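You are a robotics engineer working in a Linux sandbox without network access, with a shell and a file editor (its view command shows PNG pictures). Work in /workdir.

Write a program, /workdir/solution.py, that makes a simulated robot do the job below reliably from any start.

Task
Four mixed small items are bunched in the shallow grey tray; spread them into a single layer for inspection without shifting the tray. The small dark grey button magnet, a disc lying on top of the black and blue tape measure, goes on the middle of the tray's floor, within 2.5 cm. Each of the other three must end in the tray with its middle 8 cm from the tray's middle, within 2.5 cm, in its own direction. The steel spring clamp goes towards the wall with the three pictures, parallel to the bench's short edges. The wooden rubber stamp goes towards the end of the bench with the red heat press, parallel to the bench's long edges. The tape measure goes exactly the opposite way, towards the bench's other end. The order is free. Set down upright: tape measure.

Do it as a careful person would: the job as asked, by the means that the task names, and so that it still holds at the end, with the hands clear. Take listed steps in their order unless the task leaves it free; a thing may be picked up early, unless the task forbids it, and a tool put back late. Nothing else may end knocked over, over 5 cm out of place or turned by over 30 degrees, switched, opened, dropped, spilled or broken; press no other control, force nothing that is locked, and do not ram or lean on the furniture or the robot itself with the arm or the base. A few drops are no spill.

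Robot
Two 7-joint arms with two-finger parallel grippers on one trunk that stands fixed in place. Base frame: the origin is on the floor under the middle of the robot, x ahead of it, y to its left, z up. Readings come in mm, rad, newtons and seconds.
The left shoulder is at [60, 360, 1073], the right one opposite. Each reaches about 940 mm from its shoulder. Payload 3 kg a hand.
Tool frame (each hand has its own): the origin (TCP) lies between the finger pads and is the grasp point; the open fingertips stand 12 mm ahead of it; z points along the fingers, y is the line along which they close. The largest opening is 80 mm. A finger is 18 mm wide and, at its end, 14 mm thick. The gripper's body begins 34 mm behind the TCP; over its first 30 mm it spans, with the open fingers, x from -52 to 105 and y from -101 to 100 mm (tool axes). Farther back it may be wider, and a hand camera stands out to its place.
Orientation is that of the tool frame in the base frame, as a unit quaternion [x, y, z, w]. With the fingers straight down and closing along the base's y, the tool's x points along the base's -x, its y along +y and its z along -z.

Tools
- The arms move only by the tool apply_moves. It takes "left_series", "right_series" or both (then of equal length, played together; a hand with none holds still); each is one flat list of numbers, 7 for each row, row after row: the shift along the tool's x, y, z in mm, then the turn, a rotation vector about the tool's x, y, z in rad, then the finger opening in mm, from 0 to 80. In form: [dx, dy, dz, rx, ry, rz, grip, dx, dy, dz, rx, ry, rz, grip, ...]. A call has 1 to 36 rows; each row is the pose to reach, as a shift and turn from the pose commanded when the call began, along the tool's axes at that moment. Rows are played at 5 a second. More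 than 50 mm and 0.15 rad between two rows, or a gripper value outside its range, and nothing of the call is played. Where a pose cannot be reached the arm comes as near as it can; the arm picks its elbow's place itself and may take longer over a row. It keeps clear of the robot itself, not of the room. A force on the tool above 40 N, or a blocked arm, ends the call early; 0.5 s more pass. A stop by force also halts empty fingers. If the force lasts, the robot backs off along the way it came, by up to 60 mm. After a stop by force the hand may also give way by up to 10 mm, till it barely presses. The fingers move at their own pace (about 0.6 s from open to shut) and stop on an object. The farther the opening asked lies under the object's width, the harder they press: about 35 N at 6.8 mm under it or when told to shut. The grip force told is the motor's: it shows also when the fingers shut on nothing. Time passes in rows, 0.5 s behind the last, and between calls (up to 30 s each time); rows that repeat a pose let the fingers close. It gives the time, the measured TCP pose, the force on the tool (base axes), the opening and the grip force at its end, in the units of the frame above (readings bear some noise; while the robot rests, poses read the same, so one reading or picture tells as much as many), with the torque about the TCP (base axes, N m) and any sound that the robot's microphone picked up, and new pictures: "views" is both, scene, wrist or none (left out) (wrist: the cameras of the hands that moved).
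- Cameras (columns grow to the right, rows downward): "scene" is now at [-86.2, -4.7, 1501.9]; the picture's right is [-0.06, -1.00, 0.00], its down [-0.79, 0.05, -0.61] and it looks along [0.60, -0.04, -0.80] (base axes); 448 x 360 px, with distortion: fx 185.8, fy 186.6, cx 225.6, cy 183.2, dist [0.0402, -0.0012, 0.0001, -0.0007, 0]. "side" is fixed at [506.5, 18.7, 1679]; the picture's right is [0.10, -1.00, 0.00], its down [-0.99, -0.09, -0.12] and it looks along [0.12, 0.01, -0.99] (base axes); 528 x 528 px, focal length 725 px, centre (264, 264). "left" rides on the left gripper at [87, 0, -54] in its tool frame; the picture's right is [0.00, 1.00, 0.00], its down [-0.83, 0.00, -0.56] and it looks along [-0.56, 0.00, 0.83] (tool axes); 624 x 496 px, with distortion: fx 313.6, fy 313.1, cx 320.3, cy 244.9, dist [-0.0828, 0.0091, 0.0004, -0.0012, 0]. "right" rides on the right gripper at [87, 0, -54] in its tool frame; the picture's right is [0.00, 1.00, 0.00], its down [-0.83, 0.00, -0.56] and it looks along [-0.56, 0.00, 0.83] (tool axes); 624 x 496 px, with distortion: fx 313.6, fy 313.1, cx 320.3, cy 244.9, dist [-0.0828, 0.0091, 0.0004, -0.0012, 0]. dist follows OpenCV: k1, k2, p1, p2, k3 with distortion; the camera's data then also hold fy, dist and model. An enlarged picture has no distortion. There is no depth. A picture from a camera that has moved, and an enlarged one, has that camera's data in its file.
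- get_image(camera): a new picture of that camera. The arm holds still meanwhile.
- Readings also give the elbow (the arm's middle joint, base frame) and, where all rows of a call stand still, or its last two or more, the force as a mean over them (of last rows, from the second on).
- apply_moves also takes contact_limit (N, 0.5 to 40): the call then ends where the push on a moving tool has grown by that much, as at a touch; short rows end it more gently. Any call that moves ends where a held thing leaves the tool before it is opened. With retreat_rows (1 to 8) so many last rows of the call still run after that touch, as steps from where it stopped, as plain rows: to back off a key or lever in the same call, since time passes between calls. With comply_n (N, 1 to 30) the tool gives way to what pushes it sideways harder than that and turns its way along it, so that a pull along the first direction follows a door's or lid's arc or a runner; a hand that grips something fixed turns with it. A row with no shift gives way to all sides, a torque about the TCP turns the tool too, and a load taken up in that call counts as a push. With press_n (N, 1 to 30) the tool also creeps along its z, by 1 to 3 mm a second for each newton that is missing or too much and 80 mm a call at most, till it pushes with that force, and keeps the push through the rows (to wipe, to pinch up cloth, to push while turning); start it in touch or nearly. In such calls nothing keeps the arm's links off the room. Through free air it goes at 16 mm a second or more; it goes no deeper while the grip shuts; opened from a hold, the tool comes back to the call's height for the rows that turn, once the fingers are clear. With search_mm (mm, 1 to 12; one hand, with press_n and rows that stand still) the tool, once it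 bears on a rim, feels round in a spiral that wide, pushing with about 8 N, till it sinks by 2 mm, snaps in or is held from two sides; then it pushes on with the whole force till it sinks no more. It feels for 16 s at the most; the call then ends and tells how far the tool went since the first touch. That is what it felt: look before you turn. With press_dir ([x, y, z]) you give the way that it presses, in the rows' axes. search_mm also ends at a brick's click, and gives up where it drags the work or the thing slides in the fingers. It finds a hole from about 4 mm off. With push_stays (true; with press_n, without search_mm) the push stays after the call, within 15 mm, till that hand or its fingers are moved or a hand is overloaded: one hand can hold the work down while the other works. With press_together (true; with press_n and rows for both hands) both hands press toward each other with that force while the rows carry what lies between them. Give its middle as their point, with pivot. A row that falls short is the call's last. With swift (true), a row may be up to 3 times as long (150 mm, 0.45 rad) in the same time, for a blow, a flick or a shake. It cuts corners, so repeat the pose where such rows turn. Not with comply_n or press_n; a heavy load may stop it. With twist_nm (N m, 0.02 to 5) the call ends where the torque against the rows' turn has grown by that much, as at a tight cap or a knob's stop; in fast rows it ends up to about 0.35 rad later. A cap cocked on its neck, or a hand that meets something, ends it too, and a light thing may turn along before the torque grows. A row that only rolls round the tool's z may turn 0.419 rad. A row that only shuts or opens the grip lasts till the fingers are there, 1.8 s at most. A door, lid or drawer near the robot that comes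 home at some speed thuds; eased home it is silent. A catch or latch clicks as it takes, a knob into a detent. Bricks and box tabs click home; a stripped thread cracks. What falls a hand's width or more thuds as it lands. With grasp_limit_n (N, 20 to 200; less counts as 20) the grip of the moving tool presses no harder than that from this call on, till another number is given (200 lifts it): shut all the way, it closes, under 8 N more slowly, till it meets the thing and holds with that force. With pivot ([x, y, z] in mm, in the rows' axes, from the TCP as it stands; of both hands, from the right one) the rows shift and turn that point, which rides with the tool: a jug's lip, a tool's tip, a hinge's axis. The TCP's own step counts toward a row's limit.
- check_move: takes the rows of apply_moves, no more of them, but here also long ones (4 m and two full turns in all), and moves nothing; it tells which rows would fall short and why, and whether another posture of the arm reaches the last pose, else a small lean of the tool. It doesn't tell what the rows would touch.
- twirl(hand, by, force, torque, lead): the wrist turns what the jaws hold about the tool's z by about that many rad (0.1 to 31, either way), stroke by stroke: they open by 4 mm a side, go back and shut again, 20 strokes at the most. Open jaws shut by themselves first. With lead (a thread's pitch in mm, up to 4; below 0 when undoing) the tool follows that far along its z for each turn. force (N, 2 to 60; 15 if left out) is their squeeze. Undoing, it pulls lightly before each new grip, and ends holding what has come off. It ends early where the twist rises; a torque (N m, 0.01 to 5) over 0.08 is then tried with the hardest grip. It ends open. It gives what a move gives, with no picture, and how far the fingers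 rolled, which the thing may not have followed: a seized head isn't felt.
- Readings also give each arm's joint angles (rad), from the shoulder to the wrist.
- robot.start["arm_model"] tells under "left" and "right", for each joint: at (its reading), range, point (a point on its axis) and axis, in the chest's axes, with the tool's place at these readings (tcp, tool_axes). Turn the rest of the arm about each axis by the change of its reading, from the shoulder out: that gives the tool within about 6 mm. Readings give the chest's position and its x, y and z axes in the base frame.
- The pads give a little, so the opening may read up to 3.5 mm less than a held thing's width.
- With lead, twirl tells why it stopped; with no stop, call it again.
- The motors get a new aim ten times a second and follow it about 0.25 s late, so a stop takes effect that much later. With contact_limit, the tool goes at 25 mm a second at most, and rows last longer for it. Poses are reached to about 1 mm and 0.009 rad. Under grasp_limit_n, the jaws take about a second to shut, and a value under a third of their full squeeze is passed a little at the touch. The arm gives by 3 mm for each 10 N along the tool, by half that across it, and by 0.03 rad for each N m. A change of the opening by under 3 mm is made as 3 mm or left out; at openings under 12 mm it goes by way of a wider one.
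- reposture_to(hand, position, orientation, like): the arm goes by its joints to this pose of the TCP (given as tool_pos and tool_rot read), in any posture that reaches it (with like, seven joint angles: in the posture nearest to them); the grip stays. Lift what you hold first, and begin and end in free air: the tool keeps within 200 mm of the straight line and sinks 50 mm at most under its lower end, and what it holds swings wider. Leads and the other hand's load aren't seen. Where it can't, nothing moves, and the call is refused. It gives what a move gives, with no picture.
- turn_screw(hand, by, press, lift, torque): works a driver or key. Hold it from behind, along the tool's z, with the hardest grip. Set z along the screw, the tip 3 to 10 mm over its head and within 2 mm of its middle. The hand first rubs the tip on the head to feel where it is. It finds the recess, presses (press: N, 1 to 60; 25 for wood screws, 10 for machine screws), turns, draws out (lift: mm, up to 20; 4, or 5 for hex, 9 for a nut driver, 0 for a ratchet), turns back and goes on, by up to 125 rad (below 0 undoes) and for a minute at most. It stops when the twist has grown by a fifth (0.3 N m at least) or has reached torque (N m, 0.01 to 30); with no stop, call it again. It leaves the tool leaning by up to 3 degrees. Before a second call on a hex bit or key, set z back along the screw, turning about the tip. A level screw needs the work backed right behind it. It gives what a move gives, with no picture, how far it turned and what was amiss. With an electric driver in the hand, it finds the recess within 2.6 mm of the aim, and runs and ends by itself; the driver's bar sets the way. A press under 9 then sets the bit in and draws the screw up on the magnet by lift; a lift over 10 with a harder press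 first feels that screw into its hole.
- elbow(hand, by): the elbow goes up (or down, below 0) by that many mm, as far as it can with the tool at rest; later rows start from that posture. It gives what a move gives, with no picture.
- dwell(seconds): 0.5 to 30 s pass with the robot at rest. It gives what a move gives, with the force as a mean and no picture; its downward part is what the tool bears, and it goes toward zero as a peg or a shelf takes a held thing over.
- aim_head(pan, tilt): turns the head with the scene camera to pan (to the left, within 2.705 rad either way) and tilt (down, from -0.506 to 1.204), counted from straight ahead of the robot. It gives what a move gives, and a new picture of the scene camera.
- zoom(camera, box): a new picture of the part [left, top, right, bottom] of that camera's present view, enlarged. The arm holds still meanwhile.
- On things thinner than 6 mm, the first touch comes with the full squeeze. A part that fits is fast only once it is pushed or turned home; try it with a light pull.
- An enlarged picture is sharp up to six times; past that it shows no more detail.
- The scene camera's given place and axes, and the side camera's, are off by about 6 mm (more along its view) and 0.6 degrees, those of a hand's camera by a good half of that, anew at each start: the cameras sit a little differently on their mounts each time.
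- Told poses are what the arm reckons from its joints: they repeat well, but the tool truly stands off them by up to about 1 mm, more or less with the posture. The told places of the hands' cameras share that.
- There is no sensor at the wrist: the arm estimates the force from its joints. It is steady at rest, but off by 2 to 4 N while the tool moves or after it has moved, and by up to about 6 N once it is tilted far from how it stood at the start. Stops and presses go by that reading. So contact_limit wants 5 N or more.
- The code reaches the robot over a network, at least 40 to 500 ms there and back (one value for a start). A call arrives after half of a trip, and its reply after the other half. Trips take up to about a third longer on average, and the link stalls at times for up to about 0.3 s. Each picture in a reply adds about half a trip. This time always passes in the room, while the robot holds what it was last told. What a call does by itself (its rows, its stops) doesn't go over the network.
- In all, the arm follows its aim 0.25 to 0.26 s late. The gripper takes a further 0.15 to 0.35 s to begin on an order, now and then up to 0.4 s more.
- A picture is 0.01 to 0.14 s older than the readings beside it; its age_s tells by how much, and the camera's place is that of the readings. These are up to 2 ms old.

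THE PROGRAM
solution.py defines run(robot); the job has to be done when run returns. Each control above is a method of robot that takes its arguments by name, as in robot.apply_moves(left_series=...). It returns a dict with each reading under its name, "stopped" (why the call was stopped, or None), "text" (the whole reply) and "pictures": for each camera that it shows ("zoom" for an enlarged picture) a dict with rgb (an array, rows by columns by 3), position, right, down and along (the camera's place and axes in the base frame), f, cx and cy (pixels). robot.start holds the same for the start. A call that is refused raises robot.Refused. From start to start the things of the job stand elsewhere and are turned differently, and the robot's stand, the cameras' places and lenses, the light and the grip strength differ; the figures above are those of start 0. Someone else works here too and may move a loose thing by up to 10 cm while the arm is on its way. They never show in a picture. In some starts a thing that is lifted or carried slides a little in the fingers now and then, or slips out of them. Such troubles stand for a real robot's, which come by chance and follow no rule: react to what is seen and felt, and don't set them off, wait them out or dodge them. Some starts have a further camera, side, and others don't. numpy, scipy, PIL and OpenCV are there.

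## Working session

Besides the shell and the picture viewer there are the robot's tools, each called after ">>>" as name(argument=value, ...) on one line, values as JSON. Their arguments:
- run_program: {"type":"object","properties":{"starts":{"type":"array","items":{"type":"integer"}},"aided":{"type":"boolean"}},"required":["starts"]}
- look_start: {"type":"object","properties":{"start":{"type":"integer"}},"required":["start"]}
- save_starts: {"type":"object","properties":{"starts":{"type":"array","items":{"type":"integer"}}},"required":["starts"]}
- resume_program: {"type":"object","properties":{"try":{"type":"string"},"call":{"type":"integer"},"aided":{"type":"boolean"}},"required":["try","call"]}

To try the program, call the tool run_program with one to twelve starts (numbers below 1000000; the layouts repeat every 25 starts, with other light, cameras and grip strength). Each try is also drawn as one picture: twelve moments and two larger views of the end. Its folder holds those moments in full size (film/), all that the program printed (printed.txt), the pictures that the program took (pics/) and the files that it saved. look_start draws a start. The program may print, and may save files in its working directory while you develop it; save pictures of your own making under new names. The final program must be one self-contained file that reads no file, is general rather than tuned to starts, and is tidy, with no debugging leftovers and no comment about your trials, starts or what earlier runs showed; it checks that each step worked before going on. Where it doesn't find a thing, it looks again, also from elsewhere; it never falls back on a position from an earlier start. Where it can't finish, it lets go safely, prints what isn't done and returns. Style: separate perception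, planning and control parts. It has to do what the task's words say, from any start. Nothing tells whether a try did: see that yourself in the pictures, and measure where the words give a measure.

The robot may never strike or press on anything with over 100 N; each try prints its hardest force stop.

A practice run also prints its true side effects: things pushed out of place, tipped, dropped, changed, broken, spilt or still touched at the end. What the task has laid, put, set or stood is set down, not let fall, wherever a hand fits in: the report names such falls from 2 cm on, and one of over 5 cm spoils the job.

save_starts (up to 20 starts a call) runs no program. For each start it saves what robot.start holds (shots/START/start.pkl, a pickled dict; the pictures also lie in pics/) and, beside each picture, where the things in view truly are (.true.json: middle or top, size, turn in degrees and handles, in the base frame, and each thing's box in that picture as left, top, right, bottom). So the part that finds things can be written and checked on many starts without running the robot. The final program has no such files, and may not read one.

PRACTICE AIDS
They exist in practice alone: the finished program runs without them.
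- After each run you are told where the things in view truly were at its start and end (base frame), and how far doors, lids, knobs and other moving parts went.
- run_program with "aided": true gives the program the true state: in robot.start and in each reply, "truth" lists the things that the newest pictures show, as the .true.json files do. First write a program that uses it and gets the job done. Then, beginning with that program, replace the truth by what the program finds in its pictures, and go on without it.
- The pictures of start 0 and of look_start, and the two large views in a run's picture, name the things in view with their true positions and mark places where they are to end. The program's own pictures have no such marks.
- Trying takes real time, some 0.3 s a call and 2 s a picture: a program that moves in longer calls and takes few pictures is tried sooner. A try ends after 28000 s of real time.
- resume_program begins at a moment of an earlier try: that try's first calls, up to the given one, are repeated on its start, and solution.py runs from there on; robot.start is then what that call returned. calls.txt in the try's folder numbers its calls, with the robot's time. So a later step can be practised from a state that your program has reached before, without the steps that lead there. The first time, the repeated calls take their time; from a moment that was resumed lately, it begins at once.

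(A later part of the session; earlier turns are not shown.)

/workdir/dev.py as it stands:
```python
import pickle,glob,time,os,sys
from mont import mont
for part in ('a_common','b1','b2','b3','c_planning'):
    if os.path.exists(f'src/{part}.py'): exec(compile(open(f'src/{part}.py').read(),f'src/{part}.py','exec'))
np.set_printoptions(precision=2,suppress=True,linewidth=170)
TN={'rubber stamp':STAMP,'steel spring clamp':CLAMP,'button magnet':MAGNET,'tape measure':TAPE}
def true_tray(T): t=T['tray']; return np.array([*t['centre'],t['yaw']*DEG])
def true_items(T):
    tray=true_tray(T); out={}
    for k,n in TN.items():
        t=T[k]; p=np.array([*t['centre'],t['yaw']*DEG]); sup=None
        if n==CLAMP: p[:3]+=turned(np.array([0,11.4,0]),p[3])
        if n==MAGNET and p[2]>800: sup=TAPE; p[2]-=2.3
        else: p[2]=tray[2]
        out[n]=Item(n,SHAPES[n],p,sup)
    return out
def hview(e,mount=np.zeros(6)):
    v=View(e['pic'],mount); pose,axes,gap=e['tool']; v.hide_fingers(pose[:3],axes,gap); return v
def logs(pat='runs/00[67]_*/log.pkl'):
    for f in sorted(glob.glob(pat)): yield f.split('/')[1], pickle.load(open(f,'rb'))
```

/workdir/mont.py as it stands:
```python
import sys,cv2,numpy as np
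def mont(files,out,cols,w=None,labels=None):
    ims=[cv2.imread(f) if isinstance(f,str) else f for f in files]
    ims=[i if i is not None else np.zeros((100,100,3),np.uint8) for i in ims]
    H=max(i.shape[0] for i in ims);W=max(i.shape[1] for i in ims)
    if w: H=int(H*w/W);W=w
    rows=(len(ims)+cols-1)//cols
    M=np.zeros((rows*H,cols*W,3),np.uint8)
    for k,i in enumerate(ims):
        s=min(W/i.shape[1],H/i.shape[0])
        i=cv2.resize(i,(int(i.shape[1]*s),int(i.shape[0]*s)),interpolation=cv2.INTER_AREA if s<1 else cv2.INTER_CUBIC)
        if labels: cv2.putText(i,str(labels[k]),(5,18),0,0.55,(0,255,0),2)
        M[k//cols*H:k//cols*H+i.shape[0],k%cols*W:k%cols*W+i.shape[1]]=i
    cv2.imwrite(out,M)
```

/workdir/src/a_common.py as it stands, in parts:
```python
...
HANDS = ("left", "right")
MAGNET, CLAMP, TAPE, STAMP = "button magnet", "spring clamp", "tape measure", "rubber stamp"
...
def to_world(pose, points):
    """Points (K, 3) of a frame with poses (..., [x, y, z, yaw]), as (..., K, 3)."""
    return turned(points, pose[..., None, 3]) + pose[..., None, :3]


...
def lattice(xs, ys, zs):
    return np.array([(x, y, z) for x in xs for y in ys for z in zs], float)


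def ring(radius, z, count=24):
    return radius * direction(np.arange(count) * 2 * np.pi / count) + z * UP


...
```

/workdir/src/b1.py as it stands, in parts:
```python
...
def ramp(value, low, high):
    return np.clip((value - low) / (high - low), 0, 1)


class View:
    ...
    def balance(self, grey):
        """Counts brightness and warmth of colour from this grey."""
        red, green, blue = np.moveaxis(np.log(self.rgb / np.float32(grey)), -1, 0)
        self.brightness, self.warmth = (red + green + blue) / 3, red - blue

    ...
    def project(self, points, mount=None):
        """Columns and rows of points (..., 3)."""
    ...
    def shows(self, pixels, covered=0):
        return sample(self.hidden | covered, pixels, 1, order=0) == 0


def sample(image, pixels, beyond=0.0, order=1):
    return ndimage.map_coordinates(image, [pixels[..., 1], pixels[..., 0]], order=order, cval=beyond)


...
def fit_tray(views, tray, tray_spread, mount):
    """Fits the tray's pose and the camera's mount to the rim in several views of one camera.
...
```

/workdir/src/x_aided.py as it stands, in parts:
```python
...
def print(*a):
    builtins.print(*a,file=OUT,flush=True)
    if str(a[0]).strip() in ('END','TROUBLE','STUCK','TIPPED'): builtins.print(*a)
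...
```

View /workdir/v/p0.png

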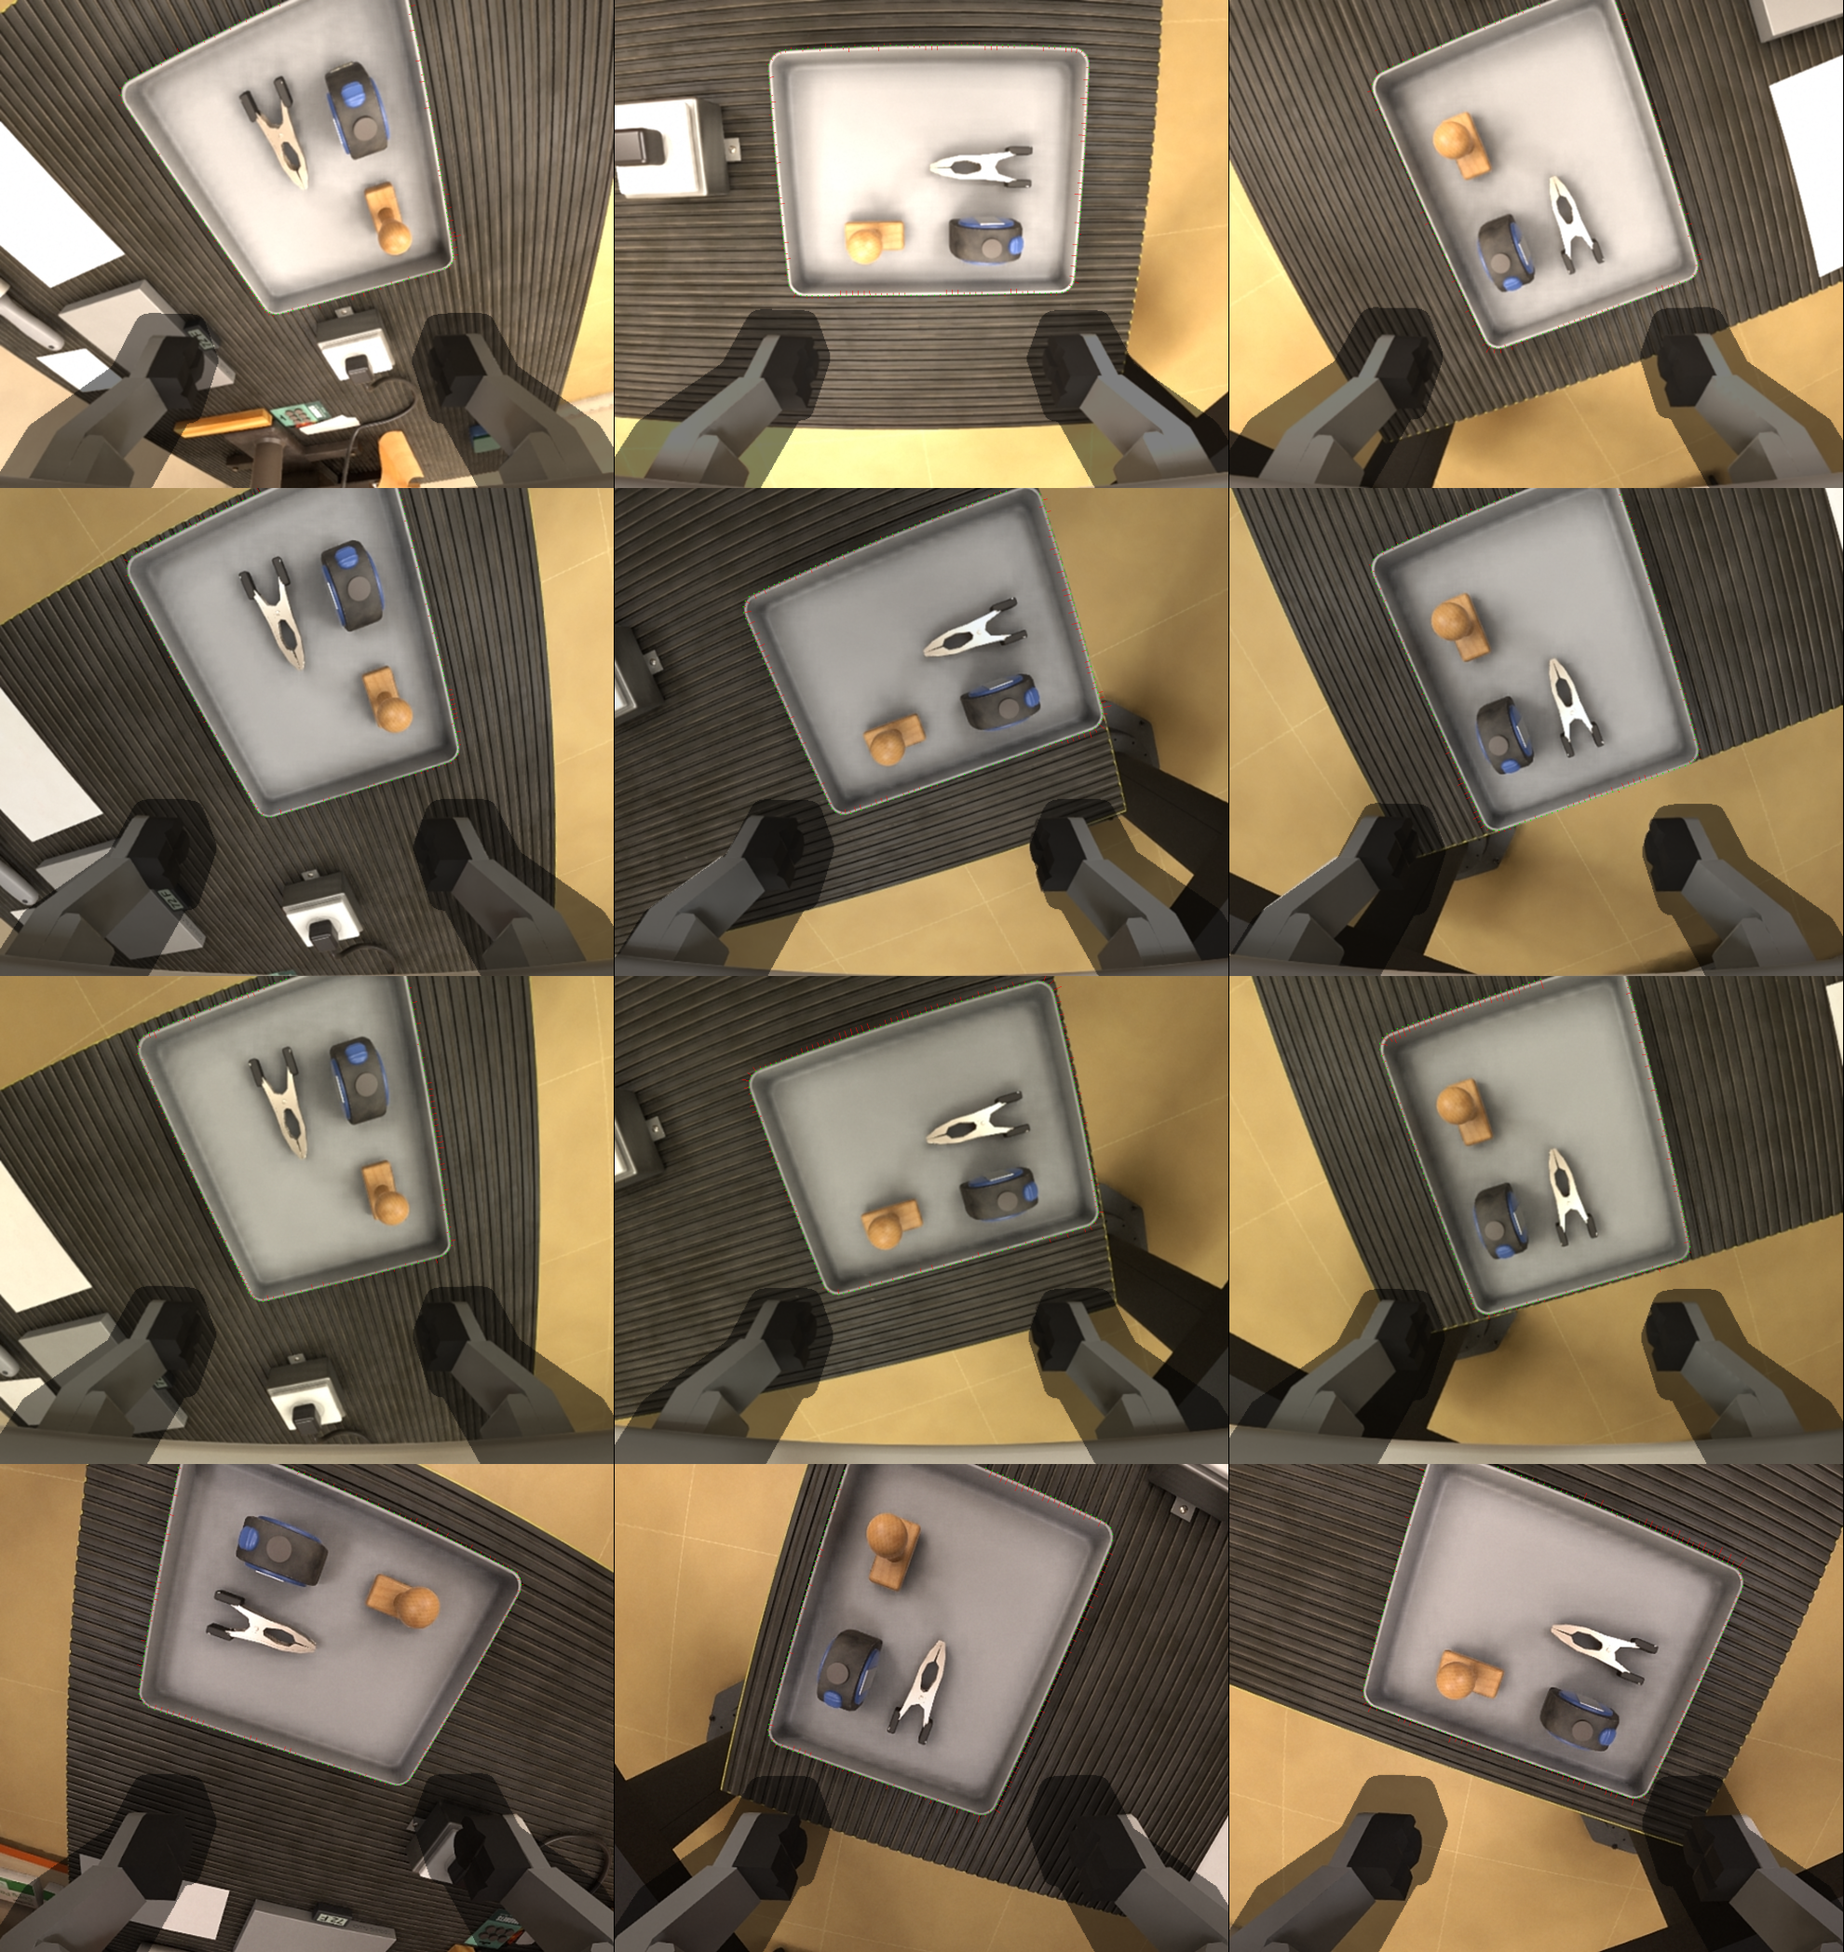

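```bash
cd /workdir && sed -i 's/^MOUNT_SPREAD = .*/MOUNT_SPREAD = np.array([3.0, 3.0, 6.0, 0.4 * DEG, 0.4 * DEG, 0.4 * DEG])/' src/b1.py && cat >> dev.py <<'E'
def calibrated(L):
    """mounts per hand, tray (true height)"""
    T=true_tray(L[1]['truth']); mounts={}; tray=None
    for h in HANDS:
        cal=[e for e in L if e['tag']=='calib' and e['cam']==h]
        if cal:
            tr,m,sh=fit_tray([hview(e) for e in cal],T,[30,30,.5,.2],np.zeros(6)); mounts[h]=m
            if tray is None: tray=tr
    return tray,mounts
E
cat > t3.py <<'E'
from dev import *
ims=[];ims2=[]
for name,L in logs():
    tray,mounts=calibrated(L)
    for e in [L[1],L[-1],L[-4]]:
        v=hview(e,mounts[e['cam']]); its=true_items(e['truth'])
        fl=v.project(to_world(tray,lattice(np.linspace(-120,120,25),np.linspace(-90,90,19),(0,)))); fl=fl[v.shows(fl)]
        grey=np.median([sample(v.rgb[...,c],fl) for c in range(3)],axis=1); v.balance(grey)
        def st(n,pts):
            p=v.project(to_world(its[n].pose,np.array(pts,float))); p=p[v.shows(p)]
            if not len(p): return '     -     '
            return '%5.2f/%5.2f'%(np.median(sample(v.brightness,p)),np.median(sample(v.warmth,p)))
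        print(name[9:].ljust(4),np.int32(grey),'knob',st(STAMP,ring(6,76)),'base',st(STAMP,lattice((-25,25),(-10,10),(17,))),'tape',st(TAPE,lattice((-25,-20),(-8,0,8),(56,))),'btn',st(TAPE,lattice((20,23),(-3,3),(63,))),'hand',st(CLAMP,lattice((32,38,44),(-16,16),(18,))),'betw',st(CLAMP,lattice((32,38,44),(0,),(10,))),'steel',st(CLAMP,lattice((0,5),(-5,5),(17,))),'tip',st(CLAMP,lattice((-44,-40),(-3,3),(17,))),'hole',st(CLAMP,lattice((-24,-20),(0,),(17,))),'mag',st(MAGNET,ring(4,5)),st(MAGNET,ring(13,3)))
        if e is L[-1]:
            ims.append(cv2.applyColorMap(np.uint8(255*ramp(v.brightness,-1.5,.5)),cv2.COLORMAP_TURBO)[:360,80:560]); ims2.append(cv2.applyColorMap(np.uint8(255*ramp(v.warmth,-.8,.8)),cv2.COLORMAP_TURBO)[:360,80:560])
mont(ims[:8]+ims2[:8],'v/p0.png',4)
E
python3 t3.py
```

```text
100  [195 176 162] knob -0.09/ 0.65 base -0.12/ 0.63 tape -0.79/ 0.12 btn -0.36/-0.66 hand -0.79/ 0.08 betw -0.23/-0.01 steel  0.30/-0.03 tip  0.05/ 0.15 hole -0.73/ 0.11 mag -0.39/ 0.11 -0.67/ 0.08
100  [174 158 144] knob -0.08/ 0.65 base -0.10/ 0.69 tape -0.93/ 0.13 btn -0.30/-0.67 hand -0.90/ 0.08 betw -0.40/-0.00 steel  0.10/ 0.16 tip  0.36/-0.07 hole -1.05/ 0.08 mag -0.44/ 0.10 -0.02/-0.02
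100  [176 159 145] knob      -      base -0.05/ 0.66 tape -0.74/ 0.09 btn -0.37/-0.64 hand -0.79/ 0.08 betw -0.26/ 0.00 steel      -      tip      -      hole      -      mag -0.46/ 0.12  0.05/-0.03
113  [163 158 153] knob -0.11/ 0.68 base -0.28/ 0.69 tape -0.77/ 0.11 btn -0.25/-0.68 hand -0.84/ 0.05 betw -0.29/-0.02 steel -0.01/ 0.17 tip  0.10/ 0.17 hole -0.73/ 0.15 mag -0.37/ 0.09 -0.59/ 0.07
113  [174 170 166] knob -0.15/ 0.68 base -0.33/ 0.71 tape -0.77/ 0.12 btn -0.29/-0.66 hand -0.83/ 0.05 betw -0.30/-0.01 steel  0.08/ 0.16 tip  0.17/ 0.13 hole -1.13/ 0.15 mag -0.43/ 0.10  0.01/-0.02
113  [157 152 148] knob      -      base -0.13/ 0.65 tape -0.59/ 0.10 btn -0.56/-0.53 hand -0.84/ 0.06 betw -1.16/ 0.02 steel  0.07/ 0.20 tip -0.26/ 0.26 hole -1.57/ 0.43 mag -0.30/ 0.08  0.08/-0.02
120  [196 190 186] knob -0.08/ 0.57 base -0.23/ 0.63 tape -0.76/ 0.11 btn -0.30/-0.64 hand -0.83/ 0.06 betw -0.32/-0.02 steel  0.00/ 0.19 tip  0.10/ 0.15 hole -0.99/ 0.18 mag -0.35/ 0.10 -0.58/ 0.08
120  [171 166 166] knob -0.04/ 0.67 base -0.07/ 0.67 tape -0.92/ 0.12 btn -0.35/-0.66 hand -0.88/ 0.06 betw -0.44/-0.01 steel  0.12/ 0.16 tip -0.08/ 0.21 hole -0.96/ 0.06 mag -0.44/ 0.10 -0.03/-0.01
120  [161 159 158] knob      -      base  0.12/ 0.49 tape -0.96/ 0.14 btn -0.39/-0.59 hand      -      betw      -      steel      -      tip  0.48/-0.02 hole -0.95/ 0.23 mag -0.45/ 0.11 -0.03/-0.00
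101  [238 218 204] knob -0.12/ 0.43 base -0.22/ 0.62 tape -0.72/ 0.11 btn -0.24/-0.63 hand -0.81/ 0.04 betw -0.32/-0.04 steel  0.01/ 0.14 tip  0.10/-0.01 hole -0.86/ 0.20 mag -0.35/ 0.08 -0.58/ 0.06
101  [242 226 213] knob -0.12/ 0.47 base -0.19/ 0.59 tape -0.73/ 0.12 btn -0.26/-0.60 hand -0.78/ 0.06 betw -0.23/-0.02 steel  0.07/ 0.04 tip  0.12/-0.11 hole -0.78/ 0.02 mag -0.39/ 0.10 -0.00/-0.02
101  [235 217 205] knob -0.67/ 0.33 base -0.08/ 0.41 tape -0.48/ 0.08 btn -0.38/-0.63 hand -0.72/ 0.06 betw  0.03/-0.02 steel  0.09/ 0.05 tip  0.03/ 0.13 hole -0.98/ 0.42 mag -0.30/ 0.09  0.01/-0.02
102  [184 171 163] knob -0.05/ 0.65 base -0.06/ 0.62 tape -0.76/ 0.12 btn -0.34/-0.69 hand -0.81/ 0.06 betw -0.28/-0.01 steel  0.19/ 0.13 tip  0.08/ 0.16 hole -0.83/-0.02 mag -0.29/ 0.10 -0.65/ 0.07
102  [168 158 150] knob -0.08/ 0.67 base -0.12/ 0.69 tape -0.85/ 0.13 btn -0.33/-0.70 hand -0.90/ 0.08 betw -0.42/ 0.00 steel -0.11/ 0.21 tip  0.13/ 0.13 hole -1.02/ 0.01 mag -0.42/ 0.10 -0.02/-0.01
102  [174 162 153] knob -0.16/ 0.40 base -0.01/ 0.42 tape -0.90/ 0.11 btn      -      hand -0.96/ 0.06 betw -0.58/-0.01 steel  0.06/ 0.16 tip  0.18/ 0.13 hole -1.19/ 0.07 mag -0.40/ 0.09  0.03/-0.02
103  [158 149 141] knob -0.01/ 0.63 base -0.06/ 0.64 tape -0.71/ 0.10 btn -0.40/-0.71 hand -0.85/ 0.07 betw -0.31/-0.01 steel  0.35/ 0.03 tip  0.08/ 0.15 hole -0.82/ 0.02 mag -0.38/ 0.10 -0.68/ 0.07
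103  [153 146 138] knob -0.05/ 0.67 base -0.14/ 0.71 tape -0.93/ 0.13 btn -0.26/-0.68 hand -0.87/ 0.08 betw -0.33/ 0.00 steel  0.09/ 0.15 tip  0.19/ 0.10 hole -0.72/ 0.03 mag -0.41/ 0.09  0.02/-0.02
103  [168 160 151] knob      -      base -0.05/ 0.64 tape -0.79/ 0.12 btn -0.28/-0.59 hand -0.78/ 0.08 betw -0.90/ 0.05 steel      -      tip      -      hole      -      mag -0.48/ 0.12 -0.00/-0.01
104  [171 165 155] knob -0.07/ 0.70 base -0.10/ 0.68 tape -0.80/ 0.11 btn -0.30/-0.63 hand -0.78/ 0.05 betw -0.29/-0.01 steel  0.41/ 0.02 tip -0.01/ 0.14 hole -0.73/ 0.11 mag -0.39/ 0.10 -0.65/ 0.07
104  [179 171 162] knob -0.09/ 0.66 base -0.13/ 0.69 tape -0.98/ 0.12 btn -0.21/-0.61 hand -0.82/ 0.06 betw -0.27/ 0.00 steel  0.12/ 0.15 tip  0.36/ 0.04 hole -0.64/ 0.03 mag -0.41/ 0.10  0.01/-0.02
104  [158 153 142] knob      -      base -0.05/ 0.68 tape -0.74/ 0.09 btn -0.36/-0.64 hand -0.82/ 0.07 betw -1.05/ 0.02 steel      -      tip      -      hole      -      mag -0.47/ 0.12  0.00/-0.02
105  [179 173 167] knob -0.03/ 0.66 base -0.06/ 0.63 tape -0.77/ 0.11 btn -0.27/-0.64 hand -0.81/ 0.07 betw -0.28/-0.01 steel  0.25/ 0.11 tip  0.06/ 0.16 hole -0.84/-0.01 mag -0.31/ 0.09 -0.62/ 0.07
105  [169 162 157] knob -0.11/ 0.68 base -0.11/ 0.65 tape -0.80/ 0.11 btn -0.29/-0.65 hand -0.90/ 0.07 betw -0.32/-0.01 steel -0.11/ 0.20 tip -0.05/ 0.15 hole -0.94/-0.01 mag -0.43/ 0.10  0.00/-0.02
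105  [173 165 158] knob -0.17/ 0.47 base -0.07/ 0.64 tape -0.52/ 0.07 btn -0.35/-0.64 hand -0.78/ 0.04 betw  0.06/-0.04 steel -0.02/ 0.17 tip -0.40/ 0.23 hole -0.89/ 0.31 mag      -      -0.03/-0.03
106  [172 160 151] knob -0.07/ 0.68 base -0.08/ 0.70 tape -0.80/ 0.13 btn -0.28/-0.64 hand -0.76/ 0.06 betw -0.24/-0.01 steel  0.37/-0.07 tip  0.15/ 0.13 hole -0.76/ 0.02 mag -0.38/ 0.11 -0.66/ 0.08
106  [188 177 166] knob -0.09/ 0.70 base -0.12/ 0.70 tape -0.85/ 0.11 btn -0.29/-0.65 hand -0.80/ 0.07 betw -0.23/-0.01 steel  0.23/ 0.10 tip  0.31/-0.05 hole -0.56/ 0.06 mag -0.39/ 0.09 -0.00/-0.01
106  [159 150 141] knob      -      base -0.05/ 0.68 tape -0.77/ 0.13 btn -0.42/-0.61 hand -0.80/ 0.09 betw -0.95/ 0.05 steel      -      tip      -      hole      -      mag -0.47/ 0.14  0.00/-0.01
108  [178 171 156] knob -0.05/ 0.65 base -0.07/ 0.62 tape -0.76/ 0.10 btn -0.33/-0.69 hand -0.81/ 0.06 betw -0.26/-0.01 steel  0.21/ 0.14 tip  0.06/ 0.16 hole -0.82/-0.01 mag -0.32/ 0.08 -0.66/ 0.07
108  [172 165 150] knob -0.04/ 0.64 base -0.09/ 0.68 tape -0.84/ 0.11 btn -0.31/-0.61 hand -0.89/ 0.07 betw -0.32/-0.02 steel  0.20/ 0.14 tip  0.36/ 0.04 hole -0.77/ 0.01 mag -0.42/ 0.09 -0.02/-0.03
108  [164 159 143] knob -0.11/ 0.52 base -0.07/ 0.63 tape -0.71/ 0.11 btn -0.53/-0.68 hand -0.70/ 0.08 betw -0.46/ 0.05 steel -0.02/ 0.21 tip -0.18/ 0.18 hole -0.95/ 0.19 mag      -       0.00/-0.03
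7    [164 149 144] knob -0.07/ 0.65 base -0.08/ 0.68 tape -0.74/ 0.13 btn -0.34/-0.73 hand -0.77/ 0.05 betw -0.25/-0.02 steel  0.47/-0.02 tip  0.15/ 0.14 hole -0.82/ 0.01 mag -0.37/ 0.10 -0.62/ 0.07
7    [157 142 137] knob -0.15/ 0.69 base -0.16/ 0.70 tape -0.86/ 0.11 btn -0.32/-0.71 hand -0.91/ 0.07 betw -0.36/-0.01 steel -0.05/ 0.19 tip  0.27/ 0.09 hole -1.10/ 0.05 mag -0.44/ 0.09 -0.04/-0.02
7    [155 142 136] knob      -      base  0.01/ 0.61 tape -0.75/ 0.10 btn -0.43/-0.61 hand -0.82/ 0.07 betw -0.49/ 0.11 steel      -      tip -0.53/ 0.33 hole      -      mag -0.48/ 0.12 -0.02/-0.01
```

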